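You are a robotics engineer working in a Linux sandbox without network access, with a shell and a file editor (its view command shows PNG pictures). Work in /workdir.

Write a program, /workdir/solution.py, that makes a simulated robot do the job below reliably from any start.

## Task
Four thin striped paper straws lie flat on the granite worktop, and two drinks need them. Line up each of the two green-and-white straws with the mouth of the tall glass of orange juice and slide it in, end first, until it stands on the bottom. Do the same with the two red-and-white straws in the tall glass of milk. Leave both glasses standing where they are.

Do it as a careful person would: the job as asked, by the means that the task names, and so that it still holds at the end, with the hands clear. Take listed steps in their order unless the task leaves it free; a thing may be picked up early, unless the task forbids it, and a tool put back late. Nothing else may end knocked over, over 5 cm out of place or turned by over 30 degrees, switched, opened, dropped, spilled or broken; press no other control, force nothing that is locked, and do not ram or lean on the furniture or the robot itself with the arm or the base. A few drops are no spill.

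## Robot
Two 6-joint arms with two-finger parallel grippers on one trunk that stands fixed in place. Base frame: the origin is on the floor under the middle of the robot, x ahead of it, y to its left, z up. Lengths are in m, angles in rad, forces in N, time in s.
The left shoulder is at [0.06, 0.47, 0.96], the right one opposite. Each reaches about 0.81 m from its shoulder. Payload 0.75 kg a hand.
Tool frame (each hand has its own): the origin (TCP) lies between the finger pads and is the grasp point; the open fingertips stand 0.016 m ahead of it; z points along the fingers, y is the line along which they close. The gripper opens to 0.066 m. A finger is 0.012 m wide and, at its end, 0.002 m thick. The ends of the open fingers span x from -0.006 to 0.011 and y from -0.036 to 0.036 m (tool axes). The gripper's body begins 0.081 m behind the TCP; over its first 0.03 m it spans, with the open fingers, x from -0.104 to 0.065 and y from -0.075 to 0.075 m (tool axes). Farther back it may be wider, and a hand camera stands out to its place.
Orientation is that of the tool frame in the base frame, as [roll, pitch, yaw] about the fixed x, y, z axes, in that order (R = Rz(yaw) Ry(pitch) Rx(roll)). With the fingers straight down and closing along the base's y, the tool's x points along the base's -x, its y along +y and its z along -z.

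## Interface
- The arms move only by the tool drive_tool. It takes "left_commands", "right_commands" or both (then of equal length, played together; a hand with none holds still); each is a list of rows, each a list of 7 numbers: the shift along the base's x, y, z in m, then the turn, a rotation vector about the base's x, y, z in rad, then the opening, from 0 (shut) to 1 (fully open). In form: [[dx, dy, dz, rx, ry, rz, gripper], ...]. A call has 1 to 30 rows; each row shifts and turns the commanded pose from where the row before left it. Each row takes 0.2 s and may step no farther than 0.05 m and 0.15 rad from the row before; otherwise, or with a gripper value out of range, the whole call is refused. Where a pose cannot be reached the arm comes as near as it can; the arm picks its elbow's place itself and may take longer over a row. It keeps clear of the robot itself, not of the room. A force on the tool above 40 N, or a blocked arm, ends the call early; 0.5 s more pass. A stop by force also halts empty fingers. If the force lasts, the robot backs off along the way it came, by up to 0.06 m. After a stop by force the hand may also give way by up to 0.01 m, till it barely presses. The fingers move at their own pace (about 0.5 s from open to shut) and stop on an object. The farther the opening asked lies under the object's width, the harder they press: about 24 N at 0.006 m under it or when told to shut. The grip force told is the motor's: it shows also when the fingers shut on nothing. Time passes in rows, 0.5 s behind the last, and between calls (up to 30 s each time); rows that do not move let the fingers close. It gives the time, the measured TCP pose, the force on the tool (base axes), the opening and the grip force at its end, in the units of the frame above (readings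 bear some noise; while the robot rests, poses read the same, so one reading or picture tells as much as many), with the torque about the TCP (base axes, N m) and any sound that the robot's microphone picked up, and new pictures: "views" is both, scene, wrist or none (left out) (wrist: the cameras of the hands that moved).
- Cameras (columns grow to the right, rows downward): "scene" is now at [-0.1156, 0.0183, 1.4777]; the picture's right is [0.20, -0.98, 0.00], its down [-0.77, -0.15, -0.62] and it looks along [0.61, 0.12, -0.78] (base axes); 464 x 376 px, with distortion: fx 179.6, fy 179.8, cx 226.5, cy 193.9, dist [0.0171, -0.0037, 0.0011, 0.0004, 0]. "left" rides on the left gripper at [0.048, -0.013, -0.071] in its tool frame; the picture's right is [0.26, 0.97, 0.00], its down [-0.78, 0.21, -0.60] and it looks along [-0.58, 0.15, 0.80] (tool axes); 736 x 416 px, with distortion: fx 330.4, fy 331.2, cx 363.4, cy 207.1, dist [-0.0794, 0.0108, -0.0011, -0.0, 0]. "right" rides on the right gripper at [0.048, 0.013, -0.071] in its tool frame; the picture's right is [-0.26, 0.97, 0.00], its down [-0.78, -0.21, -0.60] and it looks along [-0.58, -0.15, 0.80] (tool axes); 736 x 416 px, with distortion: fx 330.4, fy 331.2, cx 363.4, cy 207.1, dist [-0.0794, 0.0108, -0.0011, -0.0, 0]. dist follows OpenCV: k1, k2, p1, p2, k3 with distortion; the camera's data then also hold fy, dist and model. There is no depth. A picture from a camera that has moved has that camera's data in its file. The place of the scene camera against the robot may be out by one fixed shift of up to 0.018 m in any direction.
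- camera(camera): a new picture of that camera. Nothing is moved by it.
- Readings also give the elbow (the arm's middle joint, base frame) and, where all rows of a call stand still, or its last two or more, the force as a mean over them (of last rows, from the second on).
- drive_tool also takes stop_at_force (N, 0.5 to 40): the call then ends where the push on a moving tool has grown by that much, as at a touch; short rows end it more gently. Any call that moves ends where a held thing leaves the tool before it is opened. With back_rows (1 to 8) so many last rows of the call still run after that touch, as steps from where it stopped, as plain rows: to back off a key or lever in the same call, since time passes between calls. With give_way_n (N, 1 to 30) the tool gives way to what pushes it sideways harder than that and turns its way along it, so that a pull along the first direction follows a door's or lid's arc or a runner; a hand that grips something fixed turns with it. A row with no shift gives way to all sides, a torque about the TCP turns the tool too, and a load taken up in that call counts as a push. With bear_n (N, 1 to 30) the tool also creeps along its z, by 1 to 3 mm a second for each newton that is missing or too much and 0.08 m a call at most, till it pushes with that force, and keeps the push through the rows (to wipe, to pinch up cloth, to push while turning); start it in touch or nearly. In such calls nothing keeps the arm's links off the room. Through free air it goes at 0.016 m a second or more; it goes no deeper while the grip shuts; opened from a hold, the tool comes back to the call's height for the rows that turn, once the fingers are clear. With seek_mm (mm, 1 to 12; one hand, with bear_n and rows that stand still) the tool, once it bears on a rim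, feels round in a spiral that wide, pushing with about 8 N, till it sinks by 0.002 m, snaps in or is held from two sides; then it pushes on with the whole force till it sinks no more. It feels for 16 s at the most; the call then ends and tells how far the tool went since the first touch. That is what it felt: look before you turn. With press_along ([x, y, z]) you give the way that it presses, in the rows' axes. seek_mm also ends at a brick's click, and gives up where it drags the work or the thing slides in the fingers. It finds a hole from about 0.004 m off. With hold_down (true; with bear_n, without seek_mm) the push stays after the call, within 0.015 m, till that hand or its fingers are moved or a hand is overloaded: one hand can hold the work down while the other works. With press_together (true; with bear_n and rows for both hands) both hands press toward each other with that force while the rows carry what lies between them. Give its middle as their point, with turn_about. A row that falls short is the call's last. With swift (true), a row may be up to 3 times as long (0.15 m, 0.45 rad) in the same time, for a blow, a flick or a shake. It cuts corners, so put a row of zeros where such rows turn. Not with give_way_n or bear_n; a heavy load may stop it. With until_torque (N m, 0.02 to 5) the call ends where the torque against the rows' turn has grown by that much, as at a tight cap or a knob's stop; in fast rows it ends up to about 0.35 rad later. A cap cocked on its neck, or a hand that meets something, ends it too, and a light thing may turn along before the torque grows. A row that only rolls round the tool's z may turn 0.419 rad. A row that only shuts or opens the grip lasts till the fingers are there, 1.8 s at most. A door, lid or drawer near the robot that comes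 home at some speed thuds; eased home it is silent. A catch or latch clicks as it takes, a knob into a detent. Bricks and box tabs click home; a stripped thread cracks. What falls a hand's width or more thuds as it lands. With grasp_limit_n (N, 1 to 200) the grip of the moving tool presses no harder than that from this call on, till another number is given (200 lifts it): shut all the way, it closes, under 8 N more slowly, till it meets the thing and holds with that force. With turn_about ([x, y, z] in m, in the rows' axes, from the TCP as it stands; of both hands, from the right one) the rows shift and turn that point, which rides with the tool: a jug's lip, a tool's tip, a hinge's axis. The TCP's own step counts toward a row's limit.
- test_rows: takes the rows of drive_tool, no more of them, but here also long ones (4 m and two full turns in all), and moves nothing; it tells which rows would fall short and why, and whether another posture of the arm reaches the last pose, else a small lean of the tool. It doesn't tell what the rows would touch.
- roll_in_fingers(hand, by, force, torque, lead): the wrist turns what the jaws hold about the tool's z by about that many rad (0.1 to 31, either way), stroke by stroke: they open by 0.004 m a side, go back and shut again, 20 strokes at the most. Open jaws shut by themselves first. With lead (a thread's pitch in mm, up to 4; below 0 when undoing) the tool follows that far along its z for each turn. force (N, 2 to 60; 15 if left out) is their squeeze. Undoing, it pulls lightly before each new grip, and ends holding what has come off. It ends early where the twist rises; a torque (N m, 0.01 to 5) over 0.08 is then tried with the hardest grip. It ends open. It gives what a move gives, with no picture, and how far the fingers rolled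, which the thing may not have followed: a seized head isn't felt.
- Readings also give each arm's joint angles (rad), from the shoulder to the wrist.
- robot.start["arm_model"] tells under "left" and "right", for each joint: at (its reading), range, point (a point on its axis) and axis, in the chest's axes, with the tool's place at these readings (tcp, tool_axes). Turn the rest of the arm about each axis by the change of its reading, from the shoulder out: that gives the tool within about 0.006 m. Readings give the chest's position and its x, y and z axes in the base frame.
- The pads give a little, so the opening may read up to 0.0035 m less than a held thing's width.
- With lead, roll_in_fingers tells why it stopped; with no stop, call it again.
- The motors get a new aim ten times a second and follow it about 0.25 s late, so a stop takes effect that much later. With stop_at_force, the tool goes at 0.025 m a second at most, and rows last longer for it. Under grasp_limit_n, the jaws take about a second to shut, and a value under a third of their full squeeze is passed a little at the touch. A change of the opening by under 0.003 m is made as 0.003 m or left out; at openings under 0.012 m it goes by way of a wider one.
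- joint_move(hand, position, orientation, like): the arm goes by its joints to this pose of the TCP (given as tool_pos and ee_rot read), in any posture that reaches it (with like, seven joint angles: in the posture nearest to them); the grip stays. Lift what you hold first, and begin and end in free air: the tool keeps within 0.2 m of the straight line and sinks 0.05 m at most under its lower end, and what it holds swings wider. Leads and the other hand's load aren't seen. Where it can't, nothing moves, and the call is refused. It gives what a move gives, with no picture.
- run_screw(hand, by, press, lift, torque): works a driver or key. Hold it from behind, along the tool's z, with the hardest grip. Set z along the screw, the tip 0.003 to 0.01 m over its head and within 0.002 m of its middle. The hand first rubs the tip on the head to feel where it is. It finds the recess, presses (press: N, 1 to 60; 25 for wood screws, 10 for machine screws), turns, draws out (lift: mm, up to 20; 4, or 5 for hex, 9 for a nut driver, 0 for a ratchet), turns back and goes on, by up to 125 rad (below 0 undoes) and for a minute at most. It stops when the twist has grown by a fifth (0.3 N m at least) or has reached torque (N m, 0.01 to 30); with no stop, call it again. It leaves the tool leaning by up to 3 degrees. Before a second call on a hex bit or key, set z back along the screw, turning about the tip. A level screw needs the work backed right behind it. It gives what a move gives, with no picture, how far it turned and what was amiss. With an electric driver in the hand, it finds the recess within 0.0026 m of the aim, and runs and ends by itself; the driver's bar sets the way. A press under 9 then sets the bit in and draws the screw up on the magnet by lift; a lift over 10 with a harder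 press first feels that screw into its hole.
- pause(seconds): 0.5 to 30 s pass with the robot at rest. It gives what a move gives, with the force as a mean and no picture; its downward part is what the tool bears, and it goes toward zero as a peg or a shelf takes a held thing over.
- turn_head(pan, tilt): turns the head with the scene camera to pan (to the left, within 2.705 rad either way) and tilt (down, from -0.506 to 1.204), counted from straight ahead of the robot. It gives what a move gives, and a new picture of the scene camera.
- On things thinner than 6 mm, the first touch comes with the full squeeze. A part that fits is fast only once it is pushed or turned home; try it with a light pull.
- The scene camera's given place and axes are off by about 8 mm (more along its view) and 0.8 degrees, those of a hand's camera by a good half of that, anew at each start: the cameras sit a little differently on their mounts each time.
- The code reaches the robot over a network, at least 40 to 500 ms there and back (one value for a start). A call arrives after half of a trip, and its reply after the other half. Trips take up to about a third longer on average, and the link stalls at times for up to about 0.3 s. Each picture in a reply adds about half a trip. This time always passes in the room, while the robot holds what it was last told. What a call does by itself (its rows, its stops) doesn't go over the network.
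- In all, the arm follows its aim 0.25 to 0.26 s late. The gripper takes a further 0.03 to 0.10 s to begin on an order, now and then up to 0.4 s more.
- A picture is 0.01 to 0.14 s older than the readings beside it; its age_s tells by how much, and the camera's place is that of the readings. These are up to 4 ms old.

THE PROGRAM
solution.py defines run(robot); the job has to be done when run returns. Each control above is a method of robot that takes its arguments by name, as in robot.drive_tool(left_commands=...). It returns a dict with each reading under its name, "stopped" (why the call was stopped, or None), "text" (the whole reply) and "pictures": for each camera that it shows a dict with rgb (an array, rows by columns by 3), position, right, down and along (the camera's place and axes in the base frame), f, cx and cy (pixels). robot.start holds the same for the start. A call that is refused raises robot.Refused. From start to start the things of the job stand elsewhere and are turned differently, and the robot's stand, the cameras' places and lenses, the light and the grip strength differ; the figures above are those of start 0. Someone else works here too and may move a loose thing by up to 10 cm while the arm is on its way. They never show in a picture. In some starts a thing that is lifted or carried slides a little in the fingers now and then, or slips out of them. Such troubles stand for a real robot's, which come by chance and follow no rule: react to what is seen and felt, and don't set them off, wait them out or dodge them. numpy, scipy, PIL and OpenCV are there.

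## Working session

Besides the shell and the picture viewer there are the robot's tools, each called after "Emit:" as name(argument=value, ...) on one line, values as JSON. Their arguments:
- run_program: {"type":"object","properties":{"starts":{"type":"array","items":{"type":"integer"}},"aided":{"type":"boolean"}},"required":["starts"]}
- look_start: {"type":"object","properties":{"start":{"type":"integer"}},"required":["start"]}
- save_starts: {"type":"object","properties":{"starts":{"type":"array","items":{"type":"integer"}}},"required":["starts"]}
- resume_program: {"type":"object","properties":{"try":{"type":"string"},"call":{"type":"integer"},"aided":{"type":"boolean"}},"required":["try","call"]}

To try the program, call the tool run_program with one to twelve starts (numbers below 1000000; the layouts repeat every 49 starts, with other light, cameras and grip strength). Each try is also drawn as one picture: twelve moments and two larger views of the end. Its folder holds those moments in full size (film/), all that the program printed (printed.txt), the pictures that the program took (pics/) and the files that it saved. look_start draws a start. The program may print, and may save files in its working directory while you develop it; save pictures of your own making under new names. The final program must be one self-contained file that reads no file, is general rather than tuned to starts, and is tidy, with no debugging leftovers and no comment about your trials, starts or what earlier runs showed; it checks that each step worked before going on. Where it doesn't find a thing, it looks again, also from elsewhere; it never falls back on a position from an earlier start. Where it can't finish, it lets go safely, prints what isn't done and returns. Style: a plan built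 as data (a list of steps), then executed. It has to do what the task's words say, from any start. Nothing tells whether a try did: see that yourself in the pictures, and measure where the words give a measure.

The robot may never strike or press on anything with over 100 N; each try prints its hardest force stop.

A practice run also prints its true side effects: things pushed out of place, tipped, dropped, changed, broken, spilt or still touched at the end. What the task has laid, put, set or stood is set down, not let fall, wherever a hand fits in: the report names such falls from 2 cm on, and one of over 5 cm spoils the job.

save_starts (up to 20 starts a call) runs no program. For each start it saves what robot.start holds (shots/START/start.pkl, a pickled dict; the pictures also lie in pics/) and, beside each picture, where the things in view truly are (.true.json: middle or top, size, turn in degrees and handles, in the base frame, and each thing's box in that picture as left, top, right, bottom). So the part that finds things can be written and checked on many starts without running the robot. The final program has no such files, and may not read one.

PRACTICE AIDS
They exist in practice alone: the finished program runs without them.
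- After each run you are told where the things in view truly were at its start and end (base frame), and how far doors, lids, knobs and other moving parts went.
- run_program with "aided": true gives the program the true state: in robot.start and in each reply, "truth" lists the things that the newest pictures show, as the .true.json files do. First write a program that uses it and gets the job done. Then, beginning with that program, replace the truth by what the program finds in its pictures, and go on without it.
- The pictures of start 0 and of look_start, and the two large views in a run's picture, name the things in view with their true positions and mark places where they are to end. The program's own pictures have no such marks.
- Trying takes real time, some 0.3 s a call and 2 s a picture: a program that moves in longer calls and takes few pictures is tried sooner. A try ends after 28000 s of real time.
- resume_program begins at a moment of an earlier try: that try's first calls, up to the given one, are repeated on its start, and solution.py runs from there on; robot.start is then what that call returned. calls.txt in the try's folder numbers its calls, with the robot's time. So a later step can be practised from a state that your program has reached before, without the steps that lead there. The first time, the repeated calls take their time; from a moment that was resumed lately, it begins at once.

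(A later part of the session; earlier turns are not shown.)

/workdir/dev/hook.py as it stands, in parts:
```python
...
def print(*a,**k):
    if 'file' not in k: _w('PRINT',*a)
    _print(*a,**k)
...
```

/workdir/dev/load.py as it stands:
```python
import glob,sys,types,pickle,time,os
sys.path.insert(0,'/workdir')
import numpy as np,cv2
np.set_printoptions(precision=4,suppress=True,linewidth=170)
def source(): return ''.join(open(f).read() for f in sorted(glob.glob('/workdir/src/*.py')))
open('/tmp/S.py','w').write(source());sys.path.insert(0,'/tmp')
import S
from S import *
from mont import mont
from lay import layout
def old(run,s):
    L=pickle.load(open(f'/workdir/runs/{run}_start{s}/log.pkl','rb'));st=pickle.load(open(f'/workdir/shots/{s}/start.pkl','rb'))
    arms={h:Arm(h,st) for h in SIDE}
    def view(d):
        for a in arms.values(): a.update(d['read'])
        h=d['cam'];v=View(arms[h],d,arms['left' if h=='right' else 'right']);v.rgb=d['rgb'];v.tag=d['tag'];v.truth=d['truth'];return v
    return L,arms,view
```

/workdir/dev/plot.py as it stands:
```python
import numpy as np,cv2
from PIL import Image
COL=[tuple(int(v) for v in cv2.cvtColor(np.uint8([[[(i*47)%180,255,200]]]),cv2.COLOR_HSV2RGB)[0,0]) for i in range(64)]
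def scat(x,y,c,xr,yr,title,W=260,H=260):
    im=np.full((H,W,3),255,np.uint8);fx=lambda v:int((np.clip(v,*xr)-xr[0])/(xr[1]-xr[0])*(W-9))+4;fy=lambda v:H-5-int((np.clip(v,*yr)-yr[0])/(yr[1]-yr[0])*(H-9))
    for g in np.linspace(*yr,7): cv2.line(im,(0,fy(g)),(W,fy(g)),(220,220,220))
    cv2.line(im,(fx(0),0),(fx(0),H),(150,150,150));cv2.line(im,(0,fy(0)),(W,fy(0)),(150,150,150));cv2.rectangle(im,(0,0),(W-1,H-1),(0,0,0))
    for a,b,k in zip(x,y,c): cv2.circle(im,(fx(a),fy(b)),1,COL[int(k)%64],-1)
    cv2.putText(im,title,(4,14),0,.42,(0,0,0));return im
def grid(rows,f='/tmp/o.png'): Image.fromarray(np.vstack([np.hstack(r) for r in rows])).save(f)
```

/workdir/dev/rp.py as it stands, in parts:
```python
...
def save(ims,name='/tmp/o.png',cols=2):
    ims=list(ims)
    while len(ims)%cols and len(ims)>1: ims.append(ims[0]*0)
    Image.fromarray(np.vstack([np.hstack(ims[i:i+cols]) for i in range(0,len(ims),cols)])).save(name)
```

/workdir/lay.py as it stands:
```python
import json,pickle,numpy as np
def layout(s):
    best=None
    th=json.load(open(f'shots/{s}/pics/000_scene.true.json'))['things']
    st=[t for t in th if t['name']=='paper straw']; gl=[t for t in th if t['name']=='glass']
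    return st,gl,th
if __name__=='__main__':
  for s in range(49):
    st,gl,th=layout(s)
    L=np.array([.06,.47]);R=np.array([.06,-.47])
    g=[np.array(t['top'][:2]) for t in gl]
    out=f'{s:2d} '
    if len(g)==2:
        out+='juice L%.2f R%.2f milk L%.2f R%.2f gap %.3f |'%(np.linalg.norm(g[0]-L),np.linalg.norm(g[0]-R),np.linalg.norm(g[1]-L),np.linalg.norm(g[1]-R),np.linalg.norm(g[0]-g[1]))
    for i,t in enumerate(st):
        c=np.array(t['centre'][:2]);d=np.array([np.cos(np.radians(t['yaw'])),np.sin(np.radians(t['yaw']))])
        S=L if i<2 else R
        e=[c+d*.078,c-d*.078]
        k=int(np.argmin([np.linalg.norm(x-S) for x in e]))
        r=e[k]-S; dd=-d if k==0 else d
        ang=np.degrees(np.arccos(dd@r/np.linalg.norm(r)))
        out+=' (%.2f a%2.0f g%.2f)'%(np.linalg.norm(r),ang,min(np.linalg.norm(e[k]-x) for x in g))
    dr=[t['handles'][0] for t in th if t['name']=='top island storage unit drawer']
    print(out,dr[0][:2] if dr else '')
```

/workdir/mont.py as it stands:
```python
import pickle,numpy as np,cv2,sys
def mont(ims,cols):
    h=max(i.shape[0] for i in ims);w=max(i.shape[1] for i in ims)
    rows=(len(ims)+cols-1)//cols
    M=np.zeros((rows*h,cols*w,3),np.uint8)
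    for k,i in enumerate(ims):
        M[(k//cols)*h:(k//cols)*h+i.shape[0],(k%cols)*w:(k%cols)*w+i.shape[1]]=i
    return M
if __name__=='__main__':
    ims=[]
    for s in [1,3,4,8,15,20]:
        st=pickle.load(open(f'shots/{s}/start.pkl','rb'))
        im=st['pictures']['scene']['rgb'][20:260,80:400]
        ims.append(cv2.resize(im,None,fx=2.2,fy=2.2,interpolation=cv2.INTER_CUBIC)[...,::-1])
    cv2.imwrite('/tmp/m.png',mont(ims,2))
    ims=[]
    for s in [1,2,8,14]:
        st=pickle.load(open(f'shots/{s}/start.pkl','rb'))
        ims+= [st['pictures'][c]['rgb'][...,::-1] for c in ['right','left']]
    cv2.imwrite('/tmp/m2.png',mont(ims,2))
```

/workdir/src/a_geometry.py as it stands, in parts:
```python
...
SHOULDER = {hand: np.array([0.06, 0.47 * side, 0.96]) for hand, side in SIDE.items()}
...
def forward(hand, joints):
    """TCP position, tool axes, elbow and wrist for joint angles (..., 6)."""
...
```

```bash
cd /workdir && grep -n "#8[89] \|#9[0-9] \|#1[0-3][0-9] \|touch" runs/028_start31/dev.txt | sed -n 3,52p | cut -c1-190; for s in 3 4 6; do n=$(grep -n "left the tool" runs/028_start$s/dev.txt | head -1 | cut -d: -f1); echo start $s; sed -n $((n-9)),$((n+3))p runs/028_start$s/dev.txt | grep -v miss | cut -c1-190; done
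```

```text
180: 139.9    #88 l p [0.4515 0.0143 0.9191] lag [-2.1  2.9 -7.4] [-1 10  1  5 16  1] F -3 op 26.0/25.9/0.0  q [-0.86  0.77  0.87 -0.01  1.25 -1.53]
182: 140.7    #89 l p [0.4531 0.0124 0.9189] lag [-1.2  1.8 -3.7] [-1  9 -8  5 18  2] F 15 op 26.0/26.6/2.0  q [-0.86  0.77  0.87 -0.01  1.23 -1.53]
184: 141.5    #90 l p [0.4528 0.0127 0.9189] lag [-1.5  2.  -9. ] [-1 11  7  5  4  3] F 1 op 26.0/26.2/1.1  q [-0.86  0.77  0.87 -0.01  1.23 -1.53]
186: 141.5   touch at 0.0033088267792109605
187: 142.6    #91 l p [0.4527 0.0126 0.919 ] lag [-1.6  1.9 -8.9] [-1 11  6  4  4  3] F -1 op 13.0/13.3/0.0  q [-0.86  0.77  0.87 -0.01  1.23 -1.52]
189: 143.3    #92 l p [0.4532 0.0124 0.9169] lag [-0.6  0.8 -6.9] [-1 10  2  3  1  5] F 12 op 13.0/13.6/0.8  q [-0.86  0.77  0.88 -0.01  1.22 -1.52]
191: 144.3    #93 l p [0.4531 0.0128 0.9168] lag [ 0.2  0.1 -3. ] [ 1  5  1 -1 -2  6] F 9 op 13.0/12.9/0.0  q [-0.86  0.77  0.88 -0.02  1.22 -1.52]
193: 145.1    #94 l p [0.4529 0.0129 0.9168] lag [ 0.9 -0.5  1. ] [ 1 -2  1 -2 -6  1] F 5 op 13.0/12.9/0.1  q [-0.86  0.77  0.89 -0.01  1.22 -1.53]
195: 145.9    #95 l p [0.4529 0.0128 0.9168] lag [ 1.6 -1.3  5. ] [ 1 -8  0  0 -9 -5] F 12 op 13.0/12.9/0.0  q [-0.86  0.77  0.88 -0.01  1.22 -1.53]
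197: 146.7    #96 l p [0.4525 0.0132 0.9168] lag [ 1.9 -1.7  8.9] [  0 -12  -5   2  -5  -8] F 6 op 13.0/12.3/0.1  q [-0.86  0.77  0.88 -0.01  1.23 -1.53]
199: 147.5    #97 l p [0.4527 0.013  0.9167] lag [ 2.5 -2.3 12.8] [ -1 -15 -11   5  -1 -11] F 20 op 13.0/12.6/0.0  q [-0.86  0.77  0.88 -0.01  1.22 -1.53]
201: 148.3    #98 l p [0.452  0.0136 0.917 ] lag [ 1.7 -1.5  6.1] [ -1 -14  10   4 -20 -11] F 5 op 13.0/12.3/0.2  q [-0.86  0.77  0.88 -0.01  1.23 -1.53]
203: 148.3   touch at 0.0011048556159858336
205: 149.8    #99 l p [0.4509 0.0151 0.9162] lag [ 0.6 -0.   5.3] [  0 -12   6   3  -6  -6] F 5 op 5.6/5.3/0.0  q [-0.86  0.77  0.88 -0.01  1.24 -1.52]
206: 150.8    #100 l p [0.4517 0.0136 0.9169] lag [ 1.4 -1.5  6. ] [  1 -11   4  -1 -13   1] F 11 op 13.0/12.3/0.0  q [-0.86  0.77  0.88 -0.01  1.23 -1.52]
207: 151.8    #101 l p [0.4512 0.0146 0.916 ] lag [ 0.9 -0.5  5.1] [  1 -11   5  -2  -8   2] F 10 op 5.6/5.9/0.0  q [-0.86  0.77  0.88 -0.02  1.24 -1.52]
208: 152.8    #102 l p [0.4515 0.0144 0.9168] lag [ 1.2 -0.7  5.9] [  1 -10   2   0  -7  -2] F 4 op 13.0/11.9/0.0  q [-0.86  0.77  0.87 -0.01  1.24 -1.52]
209: 153.6    #103 l p [0.4506 0.0152 0.9158] lag [0.3 0.2 4.9] [ 1 -8 -1 -1  3 -2] F 11 op 5.6/5.9/0.1  q [-0.86  0.77  0.87 -0.01  1.25 -1.52]
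210: 154.8    #104 l p [0.4517 0.0139 0.9168] lag [ 1.4 -1.2  5.9] [  0 -10   1   0  -8  -5] F 11 op 13.0/11.9/0.0  q [-0.86  0.77  0.87 -0.01  1.24 -1.52]
211: 155.8    #105 l p [0.4511 0.0149 0.9161] lag [ 0.8 -0.2  5.2] [ 0 -8  0  1 -1 -1] F 10 op 5.6/5.6/0.0  q [-0.86  0.77  0.87 -0.01  1.25 -1.52]
212: 156.6    #106 l p [0.452  0.0135 0.9166] lag [ 1.7 -1.6  5.7] [  1  -9   1  -1 -11   0] F 12 op 13.0/11.2/0.0  q [-0.86  0.77  0.87 -0.01  1.24 -1.52]
213: 157.6    #107 l p [0.4512 0.0145 0.916 ] lag [ 0.9 -0.6  5.1] [ 0 -8  1  0 -4  0] F 12 op 5.6/6.3/0.0  q [-0.86  0.77  0.87 -0.01  1.24 -1.52]
214: 158.4    #108 l p [0.4522 0.0134 0.9168] lag [ 1.9 -1.7  5.9] [  1  -9   0  -2 -11  -1] F 11 op 13.0/11.9/0.0  q [-0.86  0.77  0.87 -0.02  1.24 -1.52]
215: 159.4    #109 l p [0.4513 0.0145 0.9159] lag [ 1.  -0.6  5. ] [ 1 -9  2 -2 -6 -2] F 15 op 5.6/5.6/0.1  q [-0.86  0.77  0.87 -0.02  1.24 -1.52]
216: 160.4    #110 l p [0.4513 0.0144 0.917 ] lag [ 1.  -0.7  6.1] [  1 -11   3  -2  -7  -2] F 4 op 13.0/11.5/0.0  q [-0.86  0.77  0.87 -0.02  1.24 -1.52]
217: 161.4    #111 l p [0.4506 0.0153 0.9156] lag [0.3 0.2 4.7] [  1 -10   5  -2  -4  -2] F 11 op 5.6/5.3/0.1  q [-0.86  0.77  0.88 -0.02  1.24 -1.52]
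218: 162.4    #112 l p [0.452  0.0136 0.9168] lag [ 1.7 -1.5  5.9] [  1  -9   1   0 -10  -3] F 14 op 13.0/12.3/0.1  q [-0.86  0.77  0.87 -0.01  1.24 -1.52]
219: 163.4    #113 l p [0.4509 0.0148 0.9158] lag [ 0.6 -0.3  4.9] [  0 -11   5   0  -7  -3] F 14 op 5.6/5.9/0.1  q [-0.86  0.77  0.88 -0.01  1.24 -1.52]
220: 164.4    #114 l p [0.4519 0.0137 0.9167] lag [ 1.6 -1.4  5.8] [  1 -10   2  -2 -11  -2] F 12 op 13.0/11.9/0.0  q [-0.86  0.77  0.87 -0.02  1.24 -1.52]
221: 165.4    #115 l p [0.4513 0.0145 0.9159] lag [ 1.  -0.6  5. ] [ 1 -8  0 -2 -4 -2] F 13 op 5.6/5.3/0.0  q [-0.86  0.77  0.87 -0.02  1.24 -1.52]
222: 166.4    #116 l p [0.4512 0.0144 0.9169] lag [ 0.9 -0.7  6. ] [ 1 -9 -1 -2 -3 -2] F 4 op 13.0/12.3/0.1  q [-0.86  0.77  0.87 -0.02  1.24 -1.52]
223: 167.4    #117 l p [0.4505 0.0153 0.9159] lag [0.2 0.2 5. ] [  0 -10   3   0  -1   0] F 17 op 5.6/6.3/0.0  q [-0.86  0.77  0.87 -0.01  1.25 -1.52]
224: 168.4    #118 l p [0.4517 0.0135 0.9167] lag [ 1.4 -1.6  5.8] [  0 -10   2  -1 -11  -1] F 15 op 13.0/12.3/0.0  q [-0.86  0.77  0.87 -0.01  1.24 -1.52]
225: 169.4    #119 l p [0.4511 0.0147 0.9159] lag [ 0.8 -0.4  5. ] [ 1 -9  3 -1 -5  0] F 15 op 5.6/4.9/0.0  q [-0.86  0.77  0.87 -0.01  1.24 -1.52]
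226: 170.4    #120 l p [0.4518 0.0136 0.9168] lag [ 1.5 -1.5  5.9] [  1 -12   6  -2 -15  -2] F 11 op 13.0/11.5/0.2  q [-0.86  0.77  0.88 -0.02  1.23 -1.52]
227: 171.4    #121 l p [0.4511 0.0147 0.9158] lag [ 0.8 -0.4  4.9] [  1 -11   7  -2 -10  -2] F 12 op 5.1/4.9/0.1  q [-0.86  0.77  0.88 -0.02  1.24 -1.52]
228: 172.4    #122 l p [0.4514 0.0142 0.9168] lag [ 1.1 -0.9  5.9] [  1 -10   1  -1  -6   0] F 8 op 13.0/11.9/0.0  q [-0.86  0.77  0.87 -0.01  1.24 -1.52]
229: 173.4    #123 l p [0.4508 0.0153 0.9159] lag [0.5 0.2 5. ] [ 1 -9  1  0  0  0] F 10 op 5.1/5.6/0.0  q [-0.86  0.77  0.87 -0.01  1.25 -1.52]
230: 174.4    #124 l p [0.452  0.0134 0.9168] lag [ 1.7 -1.7  5.9] [  0 -10   1   0 -12  -2] F 16 op 13.0/12.6/0.0  q [-0.86  0.77  0.87 -0.01  1.24 -1.52]
231: 175.2    #125 l p [0.4509 0.015  0.9158] lag [ 0.6 -0.1  4.9] [  0 -10   5   0  -5  -3] F 15 op 5.1/4.9/0.1  q [-0.86  0.77  0.88 -0.01  1.24 -1.52]
232: 176.2    #126 l p [0.4521 0.0136 0.9168] lag [ 1.8 -1.5  5.9] [  1 -10   2  -1 -12  -4] F 11 op 13.0/11.5/0.0  q [-0.86  0.77  0.87 -0.01  1.24 -1.52]
233: 177.2    #127 l p [0.4513 0.0149 0.9159] lag [ 1.  -0.2  5. ] [  2 -11   5  -2  -7  -1] F 12 op 5.1/5.3/0.1  q [-0.86  0.77  0.88 -0.02  1.24 -1.52]
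234: 178.2    #128 l p [0.4516 0.0142 0.9171] lag [ 1.3 -0.9  6.2] [ 1 -9 -1 -2 -5 -2] F 2 op 13.0/12.3/0.0  q [-0.86  0.77  0.87 -0.02  1.24 -1.52]
235: 179.2    #129 l p [0.4509 0.0152 0.9158] lag [0.6 0.1 4.9] [ 1 -8  0 -2  0 -1] F 10 op 5.1/4.6/1.2  q [-0.86  0.77  0.87 -0.02  1.25 -1.52]
236: 180.0    #130 l p [0.4486 0.0178 0.9254] lag [ -1.8   2.8 -10.8] [ 1  5 23  0 -7 -1] F -4 op 5.1/4.6/2.1  q [-0.86  0.78  0.82 -0.01  1.32 -1.52]
238: 181.0    #131 l p [0.4479 0.0187 0.9888] lag [-1.3  2.3 -7.8] [ 1 -2 28  0 -6  2] F -6 op 5.1/4.6/1.9 foot [0.5876 0.124  0.9757] q [-0.86  0.81  0.55 -0.01  1.56 -1.52]
242: 186.8    #132 l p [0.6612 0.1515 1.2521] lag [-0.1 -0.6 -3.3] [ 2  4 -2  3 13  3] F 3 op 5.1/4.6/1.5 foot [0.6658 0.1476 1.0767] q [-0.35  0.55  0.76 -1.06  0.57 -2.13]
244: 191.3    #133 r p [0.5357 0.0076 1.1836] lag [ 2.6  0.7 -8.2] [ -1  18 -18 -17  19  14] F -1 op 66.0/66.1/0.1  q [0.67 0.58 0.72 0.62 0.8  1.47]
245: 191.3    #134 PIC right ties 9 off [-0.2 -0.3  0.1] [-0.04 -0.03  0.04]
249: 191.3    #135 PIC left ties 0 off [-0.  0.  0.] [-0. -0. -0.]
start 3
 235.6    #159 l p [0.3444 0.0515 0.9138] lag [-0.1  1.3 -1.6] [ 2  0  5 -1 -1  2] F 8 op 26.0/26.2/0.7  q [-0.98  0.57  1.22  0.    1.35  0.7 ]
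 236.5    #160 l p [0.3444 0.0515 0.9138] lag [0.3 1.6 2.5] [ 1 -9  8  3 -2 -2] F 12 op 26.0/26.2/0.6  q [-0.98  0.57  1.22  0.    1.34  0.7 ]
 237.4    #161 l p [0.3443 0.0515 0.9138] lag [ 0.1  1.6 -1.7] [ 1 -4 13  3 -9 -2] F 5 op 26.0/26.0/0.3  q [-0.98  0.57  1.22  0.    1.35  0.7 ]
 237.4   touch at -0.0022183671188131804
 238.5    #162 l p [0.342  0.0517 0.9139] lag [-2.1  1.8 -1.6] [-2 -5 14  1 -4 -3] F 7 op 13.0/13.5/1.3  q [-0.98  0.57  1.22  0.    1.35  0.7 ]
 238.5 CLOSE_ON_STRAW []
 240.2    REPLY stopped in row 1 (left hand): the held thing left the tool; the commanded pose is now the measured one ['stopped in row 1 (left hand): the held thing left the tool; the comma
 240.2 PRINT stand red straw 1 in the milk: the left arm stopped: stopped in row 1 (left hand): the held thing left the tool; the commanded pose is now the measured one
 240.2 RECOVER []
 241.3    #164 l p [0.3418 0.0517 0.914 ] lag [0.2 0.2 0. ] [ 0 -1  2  2 -2 -2] F -1 op 26.0/25.6/0.1  q [-0.98  0.57  1.22  0.    1.36  0.7 ]
start 4
 247.2    #170 r p [ 0.656  -0.03    1.0937] lag [ 0.4  1.1 -8.1] [-1  6  9 -7 -7 13] F 5 op 5.6/5.4/2.1 foot [ 0.6548 -0.0353  0.9159] q [ 0.75  0.79  0.85 -1.52  0.42 -1.62]
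 248.0    #171 r p [ 0.657  -0.0306  1.0898] lag [ 1.1 -0.2 -7.9] [ -2   6   4  13  -3 -10] F 4 op 5.6/5.7/2.8 foot [ 0.6552 -0.0375  0.9121] q [ 0.75  0.8   0.84 -1.52  0.43 -1.62]
 248.8    #172 r p [ 0.6569 -0.0292  1.0895] lag [ 1.8 -0.1 -4.2] [-3  7 -1 -7 -6  8] F 6 op 5.6/5.7/2.7 foot [ 0.6577 -0.034   0.9118] q [ 0.75  0.8   0.85 -1.58  0.42 -1.55]
 249.8    #173 r p [ 0.6564 -0.0293  1.0845] lag [ 2.  -0.  -5.2] [ -4   8   1 -17  -8  15] F 5 op 5.6/6.0/3.5 foot [ 0.6556 -0.0357  0.9068] q [ 0.75  0.8   0.86 -1.57  0.42 -1.56]
 251.0    REPLY stopped in row 1 (right hand): the held thing left the tool; the commanded pose is now the measured one ['stopped in row 1 (right hand): the held thing left the tool; the com
 251.0 PRINT stand red straw 1 in the milk: the right arm stopped: stopped in row 1 (right hand): the held thing left the tool; the commanded pose is now the measured one
 251.0 RECOVER []
 252.0    #175 r p [ 0.655  -0.0294  1.098 ] lag [  3.3   2.5 -23.2] [ -2  27   4  21  -6 -16] F -6 op 5.6/5.4/2.7 foot [ 0.6539 -0.0375  0.9204] q [ 0.75  0.79  0.83 -1.48  0.43 -1.67]
start 6
 346.2    #264 r p [ 0.5796 -0.08    1.0857] lag [ 0.3  0.3 -5.6] [ 0  6  3  4 -2 -4] F 6 op 5.6/5.6/3.2 foot [ 0.6056 -0.0785  0.9145] q [ 0.77  0.48  1.52 -2.38  0.65 -0.72]
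 347.0    #265 r p [ 0.5789 -0.0786  1.0849] lag [-0.3  1.1 -2.4] [ 1  2  0  1 -5 -3] F 7 op 5.6/5.6/2.9 foot [ 0.6054 -0.0769  0.9138] q [ 0.77  0.48  1.52 -2.4   0.64 -0.7 ]
 347.9    #266 r p [ 0.5786 -0.079   1.0847] lag [-1.3  1.5  1.3] [  2  -2   1 -11   0   8] F 7 op 5.6/5.6/2.9 foot [ 0.6063 -0.0768  0.9137] q [ 0.77  0.48  1.53 -2.42  0.66 -0.69]
 348.7    #267 r p [ 0.5798 -0.0802  1.0815] lag [-0.9  0.8  2.2] [  1  -1   1 -11   6  10] F 5 op 5.6/5.9/3.4 foot [ 0.6065 -0.0785  0.9104] q [ 0.77  0.48  1.53 -2.4   0.66 -0.7 ]
 349.9    REPLY stopped in row 1 (right hand): the held thing left the tool; the commanded pose is now the measured one ['stopped in row 1 (right hand): the held thing left the tool; the com
 349.9 PRINT stand red straw 2 in the milk: the right arm stopped: stopped in row 1 (right hand): the held thing left the tool; the commanded pose is now the measured one
 349.9 RECOVER []
 350.7    #269 r p [ 0.5809 -0.0791  1.0934] lag [  2.3   0.7 -20.8] [ 0 26 11  0  9 -4] F -8 op 5.6/5.6/2.7 foot [ 0.6004 -0.0821  0.9214] q [ 0.77  0.46  1.49 -2.28  0.58 -0.84]
```

```bash
cd /workdir && awk '/CLOSE_ON_STRAW/{c++} c>=4' runs/028_start8/dev.txt | grep -v "miss\|TRUE" | cut -c1-215 | head -70; grep "grasp (" runs/028_start8/dev.txt | tail -1 | cut -c1-250
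```

```text
 290.4 CLOSE_ON_STRAW []
 291.4    #207 r p [ 0.6477 -0.1963  0.9193] lag [-2.8  1.9 -5. ] [2 7 0 5 9 1] F -1 op 5.6/5.4/0.5  q [ 0.34  0.89  0.7   0.34  1.16 -1.63]
 292.5    #208 r p [ 0.6497 -0.1958  0.9207] lag [-0.8  2.3 -3.7] [ 2  7  0  6 -1 -1] F 10 op 13.0/13.1/0.0  q [ 0.34  0.89  0.7   0.34  1.15 -1.63]
 293.5    #209 r p [ 0.6504 -0.1975  0.9192] lag [-0.2  0.6 -5.2] [ 2  9 -3 -3  1 -2] F 4 op 5.6/6.1/0.0  q [ 0.34  0.89  0.7   0.33  1.15 -1.63]
 294.5    #210 r p [ 0.651  -0.1977  0.9204] lag [ 0.5  0.4 -4. ] [ 0  6  2  4 -6 -4] F 4 op 13.0/12.5/0.2  q [ 0.34  0.89  0.71  0.34  1.15 -1.64]
 295.6    #211 r p [ 0.6507 -0.198   0.9201] lag [ 0.2  0.1 -4.3] [ 0  5  4  2 -6 -3] F 5 op 5.6/5.1/1.2  q [ 0.34  0.89  0.71  0.34  1.15 -1.63]
 296.4    #212 r p [ 0.648  -0.1992  0.9314] lag [ -2.5  -0.9 -13.8] [ 0 12 18  1 -2 -3] F -6 op 5.6/5.1/1.4  q [ 0.34  0.9   0.65  0.33  1.22 -1.61]
 297.6    #213 r p [ 0.6274 -0.2063  0.9217] lag [-1.8 -0.5 -8.4] [ 0  9 10  1  1 -3] F -3 op 5.6/5.1/1.7 foot [ 0.5859 -0.0392  0.9045] q [ 0.34  1.03  0.39  0.31  1.52 -1.51]
 297.6 LINE_UP ['red']
 297.6 PARK []
 305.6    #215 r p [ 0.5062 -0.045   1.2234] lag [ 11.1   5.  -27.3] [-3 45 -2 -6  7 -9] F 10 op 5.6/5.3/1.8 foot [ 0.5109 -0.0252  1.0516] q [0.57 0.36 1.   0.9  0.83 2.22]
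 306.4    #216 r p [ 0.4943 -0.0496  1.2505] lag [ 11.3   6.4 -27.1] [  0  43   0 -11   6   5] F 8 op 5.6/5.3/1.6 foot [ 0.5022 -0.0237  1.0796] q [0.58 0.31 1.   0.9  0.82 2.24]
 307.2    #217 r p [ 0.4942 -0.0495  1.2518] lag [ 10.3   7.1 -26.2] [ 2 40  4 -9  1  8] F 11 op 5.6/5.3/2.0 foot [ 0.5033 -0.0228  1.0811] q [0.58 0.31 1.   0.91 0.82 2.23]
 308.1    #218 r p [ 0.4941 -0.0495  1.2519] lag [  9.2   7.7 -25.2] [ 5 37  8 -7 -5  9] F 4 op 5.6/5.3/2.4 foot [ 0.5038 -0.0231  1.0812] q [0.58 0.31 1.   0.91 0.82 2.23]
 308.1 LOOK_AT []
 311.6    #219 l p [0.3908 0.111  1.2054] lag [ 0.5  3.2 -6.9] [ 3 -1 17  5  8 -2] F -18 op 66.0/65.9/0.0  q [-0.79  0.24  0.83 -0.08  1.57  0.18]
 311.6    #220 PIC left ties 9 off [ 0.1 -0.1  0.7] [-0.03  0.02 -0.08]
 311.6    find_glass [220] milk -> [0.5116, -0.0262, 1.05]
 311.6    #221 PIC right ties 1 off [ 0.1 -0.2 -0.1] [-0.03 -0.01 -0.08]
 311.6    find_held [220, 221] red -> [[0.0337, -0.0005, 0.0034], [-0.1394, 0.0051, 0.0972]]
 311.6 PRINT stand red straw 2 in the milk: the straw has shifted in the fingers
 311.6 RECOVER []
 311.6 PICK_UP ['red']
 311.6 LINE_UP ['red']
 311.6 PARK []
 316.4    #222 l p [0.2292 0.5014 1.197 ] lag [ 6.7  1.2 -1.2] [  0  24 -11  -1  -3   3] F 11 op 66.0/65.9/0.0  q [ 0.21 -0.5   1.56 -0.02  2.07  0.19]
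 317.9    #223 r p [ 0.4933 -0.0617  1.238 ] lag [ 0.4  2.6 -7.9] [ 6  3 15 -8 -5  6] F -15 op 5.6/5.3/2.1 foot [ 0.4993 -0.0269  1.0716] q [0.52 0.42 0.79 0.87 1.12 2.3 ]
 318.8    #224 r p [ 0.4943 -0.0637  1.2404] lag [  1.9   3.3 -13.3] [  7   7  20 -13  -4   8] F -6 op 5.6/5.3/2.5 foot [ 0.5013 -0.0285  1.0741] q [0.52 0.42 0.78 0.87 1.13 2.29]
 318.8 LOOK_AT []
 323.6    #225 l p [0.5249 0.1488 1.1909] lag [ 0.4  0.9 -7.9] [ 2  7  6 11 10 -3] F -5 op 66.0/65.9/0.0  q [-0.25  0.47  1.11 -1.53  1.36 -1.38]
 323.6    #226 PIC left ties 9 off [-0.  -0.6 -0.2] [ 0.08  0.03 -0.08]
 323.6    find_glass [226] milk -> [0.5121, -0.0255, 1.05]
 323.6    #227 PIC right ties 8 off [-0.2 -0.7 -0.4] [-0.05 -0.   -0.09]
 323.6    find_held [226, 227] red -> [[0.0201, 0.001, 0.0085], [-0.1558, 0.0195, 0.0952]]
 325.7    #228 r p [ 0.4908 -0.0633  1.2622] lag [  2.    1.4 -10. ] [  2   6  12 -11   3   1] F -16 op 5.6/5.3/1.9 foot [ 0.5023 -0.0288  1.0822] q [0.52 0.42 0.74 0.9  1.12 2.38]
 325.7    way cost 2.6741755059270726 feet [[-0.0103, -0.0015, 0.03], [-0.0094, 0.0142, -0.136]] leans [[-0.02, -0.11, 1.0], [-0.0, -0.08, 1.0]] pointing [0.207  0.9784 0.    ]
 325.7 ENTER ['red']
 326.6    #229 r p [ 0.4985 -0.0582  1.2348] lag [  8.3   2.9 -18.8] [  0  32  -7 -18   8  11] F 12 op 5.6/5.3/2.2 foot [ 0.5066 -0.0254  1.0543] q [0.52 0.42 0.83 0.92 1.07 2.32]
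 327.4    #230 r p [ 0.4948 -0.0585  1.2349] lag [ 11.8   4.6 -27. ] [ -2  43   0 -11   6   4] F 14 op 5.6/5.3/2.3 foot [ 0.5028 -0.0246  1.0546] q [0.52 0.4  0.85 0.93 1.07 2.31]
 328.2    #231 r p [ 0.4924 -0.0575  1.2192] lag [ 11.1   3.8 -26.5] [-2 38  8 -9 -1  4] F 12 op 5.6/5.3/2.6 foot [ 0.5021 -0.023   1.0391] q [0.53 0.37 0.97 0.97 1.   2.23]
 328.2    #232 PIC left ties 9 off [ 0.1 -0.6  0.2] [ 0.09 -0.01 -0.07]
 328.2    find_glass [232] milk -> [0.5121, -0.0257, 1.05]
 328.2    #233 PIC right ties 8 off [-0.2 -0.7 -0. ] [-0.05 -0.01 -0.08]
 328.2    find_held [232, 233] red -> [[0.0273, 0.003, -0.0194], [-0.0852, 0.0056, 0.1422]]
 328.2 PRINT stand red straw 2 in the milk: the straw or the glass has shifted
 328.2 RECOVER []
 330.3    #234 r p [ 0.4834 -0.0607  1.2532] lag [ 0.2  2.1 -8.2] [ 4  4 11 -9  2  4] F -14 op 5.6/5.3/1.9 foot [0.5022 0.0439 1.1258] q [0.53 0.37 0.85 0.93 1.07 2.31]
 331.2    #235 r p [ 0.4906 -0.0625  1.2617] lag [ 0.4  2.9 -8.6] [ 6  1 19 -6 -5 -1] F -16 op 5.6/5.3/1.9 foot [0.5098 0.0408 1.1333] q [0.52 0.42 0.74 0.9  1.12 2.37]
 331.2 PICK_UP ['red']
 331.2 LINE_UP ['red']
 331.2 PARK []
 335.8    #236 l p [0.2281 0.5    1.1961] lag [ 6.  -0.2 -1.9] [ 0 22 -8 -8  0 -5] F 11 op 66.0/65.9/0.0  q [ 0.21 -0.5   1.57 -0.03  2.07  0.18]
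 337.4    #237 r p [ 0.4832 -0.0775  1.2263] lag [ 2.3 -0.3 -7.8] [-1  2 18 -3 -4 -1] F -19 op 5.6/5.3/1.6 foot [ 0.5049 -0.0228  1.0712] q [0.58 0.44 0.62 0.52 1.33 2.59]
 338.2    #238 r p [ 0.4826 -0.0769  1.231 ] lag [  4.    0.2 -10.9] [-2  8 15 -6 -1  0] F 2 op 5.6/5.3/1.8 foot [ 0.5056 -0.0212  1.0764] q [0.58 0.45 0.6  0.52 1.33 2.59]
 338.2 LOOK_AT []
 341.4    #239 l p [0.4132 0.2532 1.1766] lag [-0.8  3.5 -4.7] [ 4 -3 17 10  5 -9] F -13 op 66.0/65.9/0.1  q [-0.24  0.24  1.01 -0.73  1.91  0.58]
 341.4    #240 PIC left ties 10 off [ 0.3 -0.3 -0.5] [ 0.01 -0.06 -0.05]
 341.4    find_glass [240] milk -> [0.5115, -0.0246, 1.05]
 341.4    #241 PIC right ties 9 off [-0.1 -1.1  0.2] [-0.01  0.03 -0.1 ]
 341.4    find_held [240, 241] red -> [[0.0262, -0.001, 0.0045], [-0.1482, 0.0182, 0.094]]
 341.4 PRINT stand red straw 2 in the milk: the straw has shifted in the fingers
 341.4 RECOVER []
 341.4 PICK_UP ['red']
 341.4 LINE_UP ['red']
 341.4 PARK []
 345.7    #242 l p [0.2284 0.5005 1.1968] lag [ 6.3  0.3 -1.2] [  0  23 -11  -5  -1  10] F 11 op 66.0/65.9/0.2  q [ 0.21 -0.5   1.56 -0.02  2.07  0.19]
 349.5    #243 r p [ 0.4858 -0.0637  1.2496] lag [-1.8  2.  -1.8] [  6   2  -4 -14   6  18] F 8 op 5.6/5.3/2.6 foot [ 0.5037 -0.0274  1.0778] q [0.59 0.24 1.07 0.75 0.8  2.49]
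 350.3    #244 r p [ 0.4892 -0.0663  1.2488] lag [-0.2  1.3 -4.2] [ 1  4  3 -1  5 -1] F 5 op 5.6/5.3/2.2 foot [ 0.5092 -0.0289  1.0776] q [0.58 0.24 1.08 0.78 0.79 2.45]
 351.1    #245 r p [ 0.49   -0.0666  1.2469] lag [ 2.2  0.3 -8.6] [-1  7  8 -7  2  2] F 0 op 5.6/5.3/2.0 foot [ 0.509  -0.0304  1.0753] q [0.59 0.24 1.08 0.76 0.79 2.47]
 352.0    #246 r p [ 0.4891 -0.0659  1.2467] lag [  3.8   0.1 -13.2] [  0   8  15 -18  -1  11] F -11 op 5.6/5.3/1.6 foot [ 0.5077 -0.0299  1.0749] q [0.59 0.24 1.08 0.75 0.79 2.48]
 273.4    grasp ('right', np.float64(11.48), array([ 0.6471, -0.1961,  0.915 ]), array([ 0.256 ,  0.4188, -0.8713]), [[0.0274, -0.0, 0.0038], [-0.1577, -0.0, 0.0711]])
```

```bash
cd /workdir && n=$(grep -n "stopped short" runs/028_start40/dev.txt | head -1 | cut -d: -f1); sed -n $((n-62)),$((n+1))p runs/028_start40/dev.txt | grep -v "miss\|0.[34].*1.0[01]" | cut -c1-215
```

```text
 247.5    #160 PIC left ties 9 off [ 0.4  0.6 -0.5] [-0.01 -0.05 -0.  ]
 247.5         TRUE {'name': 'paper straw', 'centre': [0.543, -0.04, 1.175], 'size': [0.197, 0.006, 0.006], 'yaw': 115.0, 'tilt': 90, 'foot_top_z': [1.077, 1.274]}
 247.5    find_glass [160] milk -> [0.5519, -0.0456, 1.05]
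 247.5    #161 PIC right ties 0 off [ 0. -0.  0.] [-0. -0. -0.]
 247.5         TRUE {'name': 'paper straw', 'centre': [0.544, -0.04, 1.175], 'size': [0.197, 0.006, 0.006], 'yaw': 112.0, 'tilt': 90, 'foot_top_z': [1.077, 1.274]}
 247.5    find_held [160, 161] red -> [[0.0174, -0.0013, 0.0134], [-0.1796, 0.0028, 0.0111]]
 249.7    #162 r p [ 0.5439 -0.0546  1.2518] lag [  0.    2.5 -12.1] [ 1  5 18 -3  9 -3] F -7 op 5.6/5.3/1.5 foot [ 0.5482 -0.0447  1.0722] q [0.56 0.34 1.13 1.38 0.5  1.81]
 250.6    #163 r p [ 0.5443 -0.0553  1.2606] lag [  0.7   2.2 -11. ] [ 0  7 13 -3 11 -3] F -7 op 5.6/5.3/0.8 foot [ 0.5505 -0.0432  1.0812] q [0.56 0.34 1.11 1.37 0.49 1.82]
 250.6    way cost 0.0969265457613297 feet [[-0.0023, 0.0024, 0.03], [-0.0021, -0.0051, -0.136]] leans [[0.0, 0.0, 1.0], [0.03, 0.07, 1.0]] pointing [0.5034 0.864  0.    ]
 250.6 ENTER ['red']
 251.5    #164 r p [ 0.5463 -0.0553  1.2501] lag [ 2.2  1.3 -3.8] [ -1  11 -10 -19   6  16] F 5 op 5.6/5.3/1.2 foot [ 0.5533 -0.0436  1.0707] q [0.56 0.34 1.15 1.44 0.48 1.75]
 252.4    #165 r p [ 0.5465 -0.0544  1.2379] lag [ 4.4  1.4 -8.8] [ -1  15  -3 -12  -1   4] F 6 op 5.6/5.3/0.7 foot [ 0.5512 -0.0447  1.0583] q [0.56 0.34 1.18 1.46 0.48 1.72]
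 253.3    #166 r p [ 0.545  -0.0534  1.218 ] lag [ 3.7  1.8 -9. ] [ -2  16  -6 -22   3  16] F 5 op 5.6/5.3/1.4 foot [ 0.5487 -0.0449  1.0383] q [0.56 0.34 1.24 1.56 0.48 1.6 ]
 253.3    #167 PIC left ties 9 off [ 0.4  0.4 -0.3] [-0.03 -0.06 -0.01]
 253.3         TRUE {'name': 'paper straw', 'centre': [0.545, -0.039, 1.143], 'size': [0.197, 0.006, 0.006], 'yaw': -11.0, 'tilt': 89, 'foot_top_z': [1.044, 1.241]}
 253.3    find_glass [167] milk -> [0.5517, -0.0455, 1.05]
 253.3    #168 PIC right ties 0 off [-0. -0.  0.] [ 0.  0. -0.]
 253.3         TRUE {'name': 'paper straw', 'centre': [0.545, -0.039, 1.142], 'size': [0.197, 0.006, 0.006], 'yaw': -11.0, 'tilt': 89, 'foot_top_z': [1.044, 1.241]}
 253.3    find_held [167, 168] red -> [[0.0188, -0.0018, 0.0128], [-0.1782, 0.0009, 0.0127]]
 253.3 SLIDE_DOWN ['red']
 256.5    #170 r p [ 0.5483 -0.0511  1.1505] lag [ 1.4  2.3 -2.8] [  1  11 -13 -26   0  22] F 5 op 5.6/5.3/1.1 foot [ 0.5494 -0.0473  0.9719] q [0.56 0.37 1.39 1.82 0.5  1.28]
 257.4    #171 r p [ 0.5488 -0.0522  1.1207] lag [ 0.3  1.4 -4.5] [ 2  6 -1 -8 -4  5] F 7 op 5.6/5.3/1.4 foot [ 0.5487 -0.0504  0.9421] q [0.56 0.39 1.45 1.94 0.51 1.13]
 258.3    #172 r p [ 0.5507 -0.0516  1.1047] lag [ 0.5  0.4 -4.1] [  1   3   0 -13  -7  12] F 6 op 5.6/5.3/1.2 foot [ 0.5496 -0.0513  0.9261] q [0.56 0.41 1.46 1.98 0.52 1.09]
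 258.3 FEEL_DOWN []
 259.2    #173 r p [ 0.5503 -0.0502  1.1   ] lag [ 0.   0.4 -4.8] [ 1  4  3 -9 -3 11] F 5 op 5.6/5.3/1.7 foot [ 0.5488 -0.05    0.9214] q [0.56 0.42 1.47 1.98 0.53 1.07]
 260.1    #174 r p [ 0.5511 -0.05    1.0972] lag [ 0.3  0.7 -3.7] [  0   5  -3 -20  -2  13] F 6 op 5.6/5.3/0.6 foot [ 0.5515 -0.0512  0.9186] q [0.56 0.42 1.47 1.99 0.53 1.05]
 261.1    #175 r p [ 0.5515 -0.0513  1.0928] lag [ 1.  -0.4 -4. ] [-1  4  1 -9 -4  5] F 4 op 5.6/5.3/2.0 foot [ 0.5504 -0.0514  0.9142] q [0.56 0.43 1.48 2.02 0.53 1.03]
 262.0    #176 r p [ 0.5514 -0.0502  1.0886] lag [ 1.6 -0.3 -4.3] [ -2   6  -3 -13  -2  10] F 5 op 5.6/5.3/1.3 foot [ 0.5501 -0.0504  0.9099] q [0.56 0.43 1.48 2.03 0.54 1.02]
 262.9    #177 r p [ 0.551  -0.0499  1.0881] lag [ 1.1 -0.  -6.5] [ -3   9   0 -10   4   5] F 3 op 5.6/5.3/1.6 foot [ 0.5495 -0.0502  0.9094] q [0.56 0.44 1.48 2.02 0.55 1.02]
 262.9   touch at -0.004063674689628094
 262.9    #178 PIC left ties 9 off [0.3 0.5 0.1] [-0.01 -0.05 -0.01]
 262.9         TRUE {'name': 'paper straw', 'centre': [0.55, -0.041, 1.012], 'size': [0.197, 0.006, 0.006], 'yaw': 59.0, 'tilt': 86, 'foot_top_z': [0.914, 1.111]}
 262.9    #179 PIC right ties 2 off [ 0.7 -0.2  0.4] [ 0.04  0.01 -0.08]
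 262.9         TRUE {'name': 'paper straw', 'centre': [0.55, -0.041, 1.012], 'size': [0.197, 0.006, 0.006], 'yaw': 59.0, 'tilt': 86, 'foot_top_z': [0.914, 1.111]}
 262.9    find_held [178, 179] red -> [[0.033, -0.0013, 0.0134], [-0.164, 0.0009, 0.0126]]
 262.9 PRINT stand red straw 1 in the milk: the straw stopped short of the bottom
 262.9 RECOVER []
```

```bash
cd /workdir/dev && cat > t35.py <<'E'
from load import *
from plot import *
D=[]
for ri,f in enumerate(sorted(glob.glob('/workdir/runs/%s_start*/log.pkl'%sys.argv[1]))):
    EV,C=pickle.load(open(f,'rb'));last={}
    for c in C:
        if c[0]!='send': continue
        h,n,k,anch=c[2];s,q,p=c[4]
        if h in last and anch and last[h][2] and p[2]>.922:
            s0,q0,_=last[h];r=np.hypot(*(forward(h,q)[3]-SHOULDER[h])[:2])
            D.append(np.r_[ri*2+(h=='left'),k,r,q-s,q-q0,s-s0,q0-s0,q])
        last[h]=(s,q,anch)
D=np.array(D);np.save('/tmp/lag.npy',D);sm=(D[:,1]==1)&(np.abs(D[:,15:21]).max(1)>0);r=(-.06,.06);E=D[sm]
rows=[[scat(E[:,9+j],E[:,3+j],E[:,0],r,r,'q%d lag vs moved'%j) for j in range(6)],[scat(E[:,15+j],E[:,9+j],E[:,0],r,r,'moved vs commanded') for j in range(6)]]
x=[]
for j in (1,2):
    for sg in (1,-1):
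        F=E[sg*E[:,9+j]>.006];x.append(scat(F[:,2],F[:,3+j],F[:,0],(0,.65),r,'q%d dir %d lag vs wrist radius'%(j,sg)))
F=E[E[:,10]<-.006];x.append(scat(F[:,28],F[:,4],F[:,0],(-.6,1.1),r,'q1 - lag vs q1'));F=E[E[:,10]>.006];x.append(scat(F[:,28],F[:,4],F[:,0],(-.6,1.1),r,'q1 + lag vs q1'))
grid(rows+[x])
for j in range(6): print(j,[np.percentile(E[sg*E[:,9+j]>.006,3+j],[10,50,90]).round(3) for sg in (1,-1)])
E
python t35.py 028
```

```text
0 [array([-0.005, -0.002, -0.   ]), array([-0.001,  0.002,  0.005])]
1 [array([-0.001,  0.004,  0.01 ]), array([0.035, 0.045, 0.053])]
2 [array([-0.01 , -0.001,  0.007]), array([0.005, 0.017, 0.026])]
3 [array([-0.02 , -0.007,  0.006]), array([-0.011,  0.002,  0.018])]
4 [array([-0.012, -0.006,  0.   ]), array([-0.001,  0.005,  0.012])]
5 [array([-0.013, -0.   ,  0.011]), array([-0.008,  0.004,  0.017])]
```

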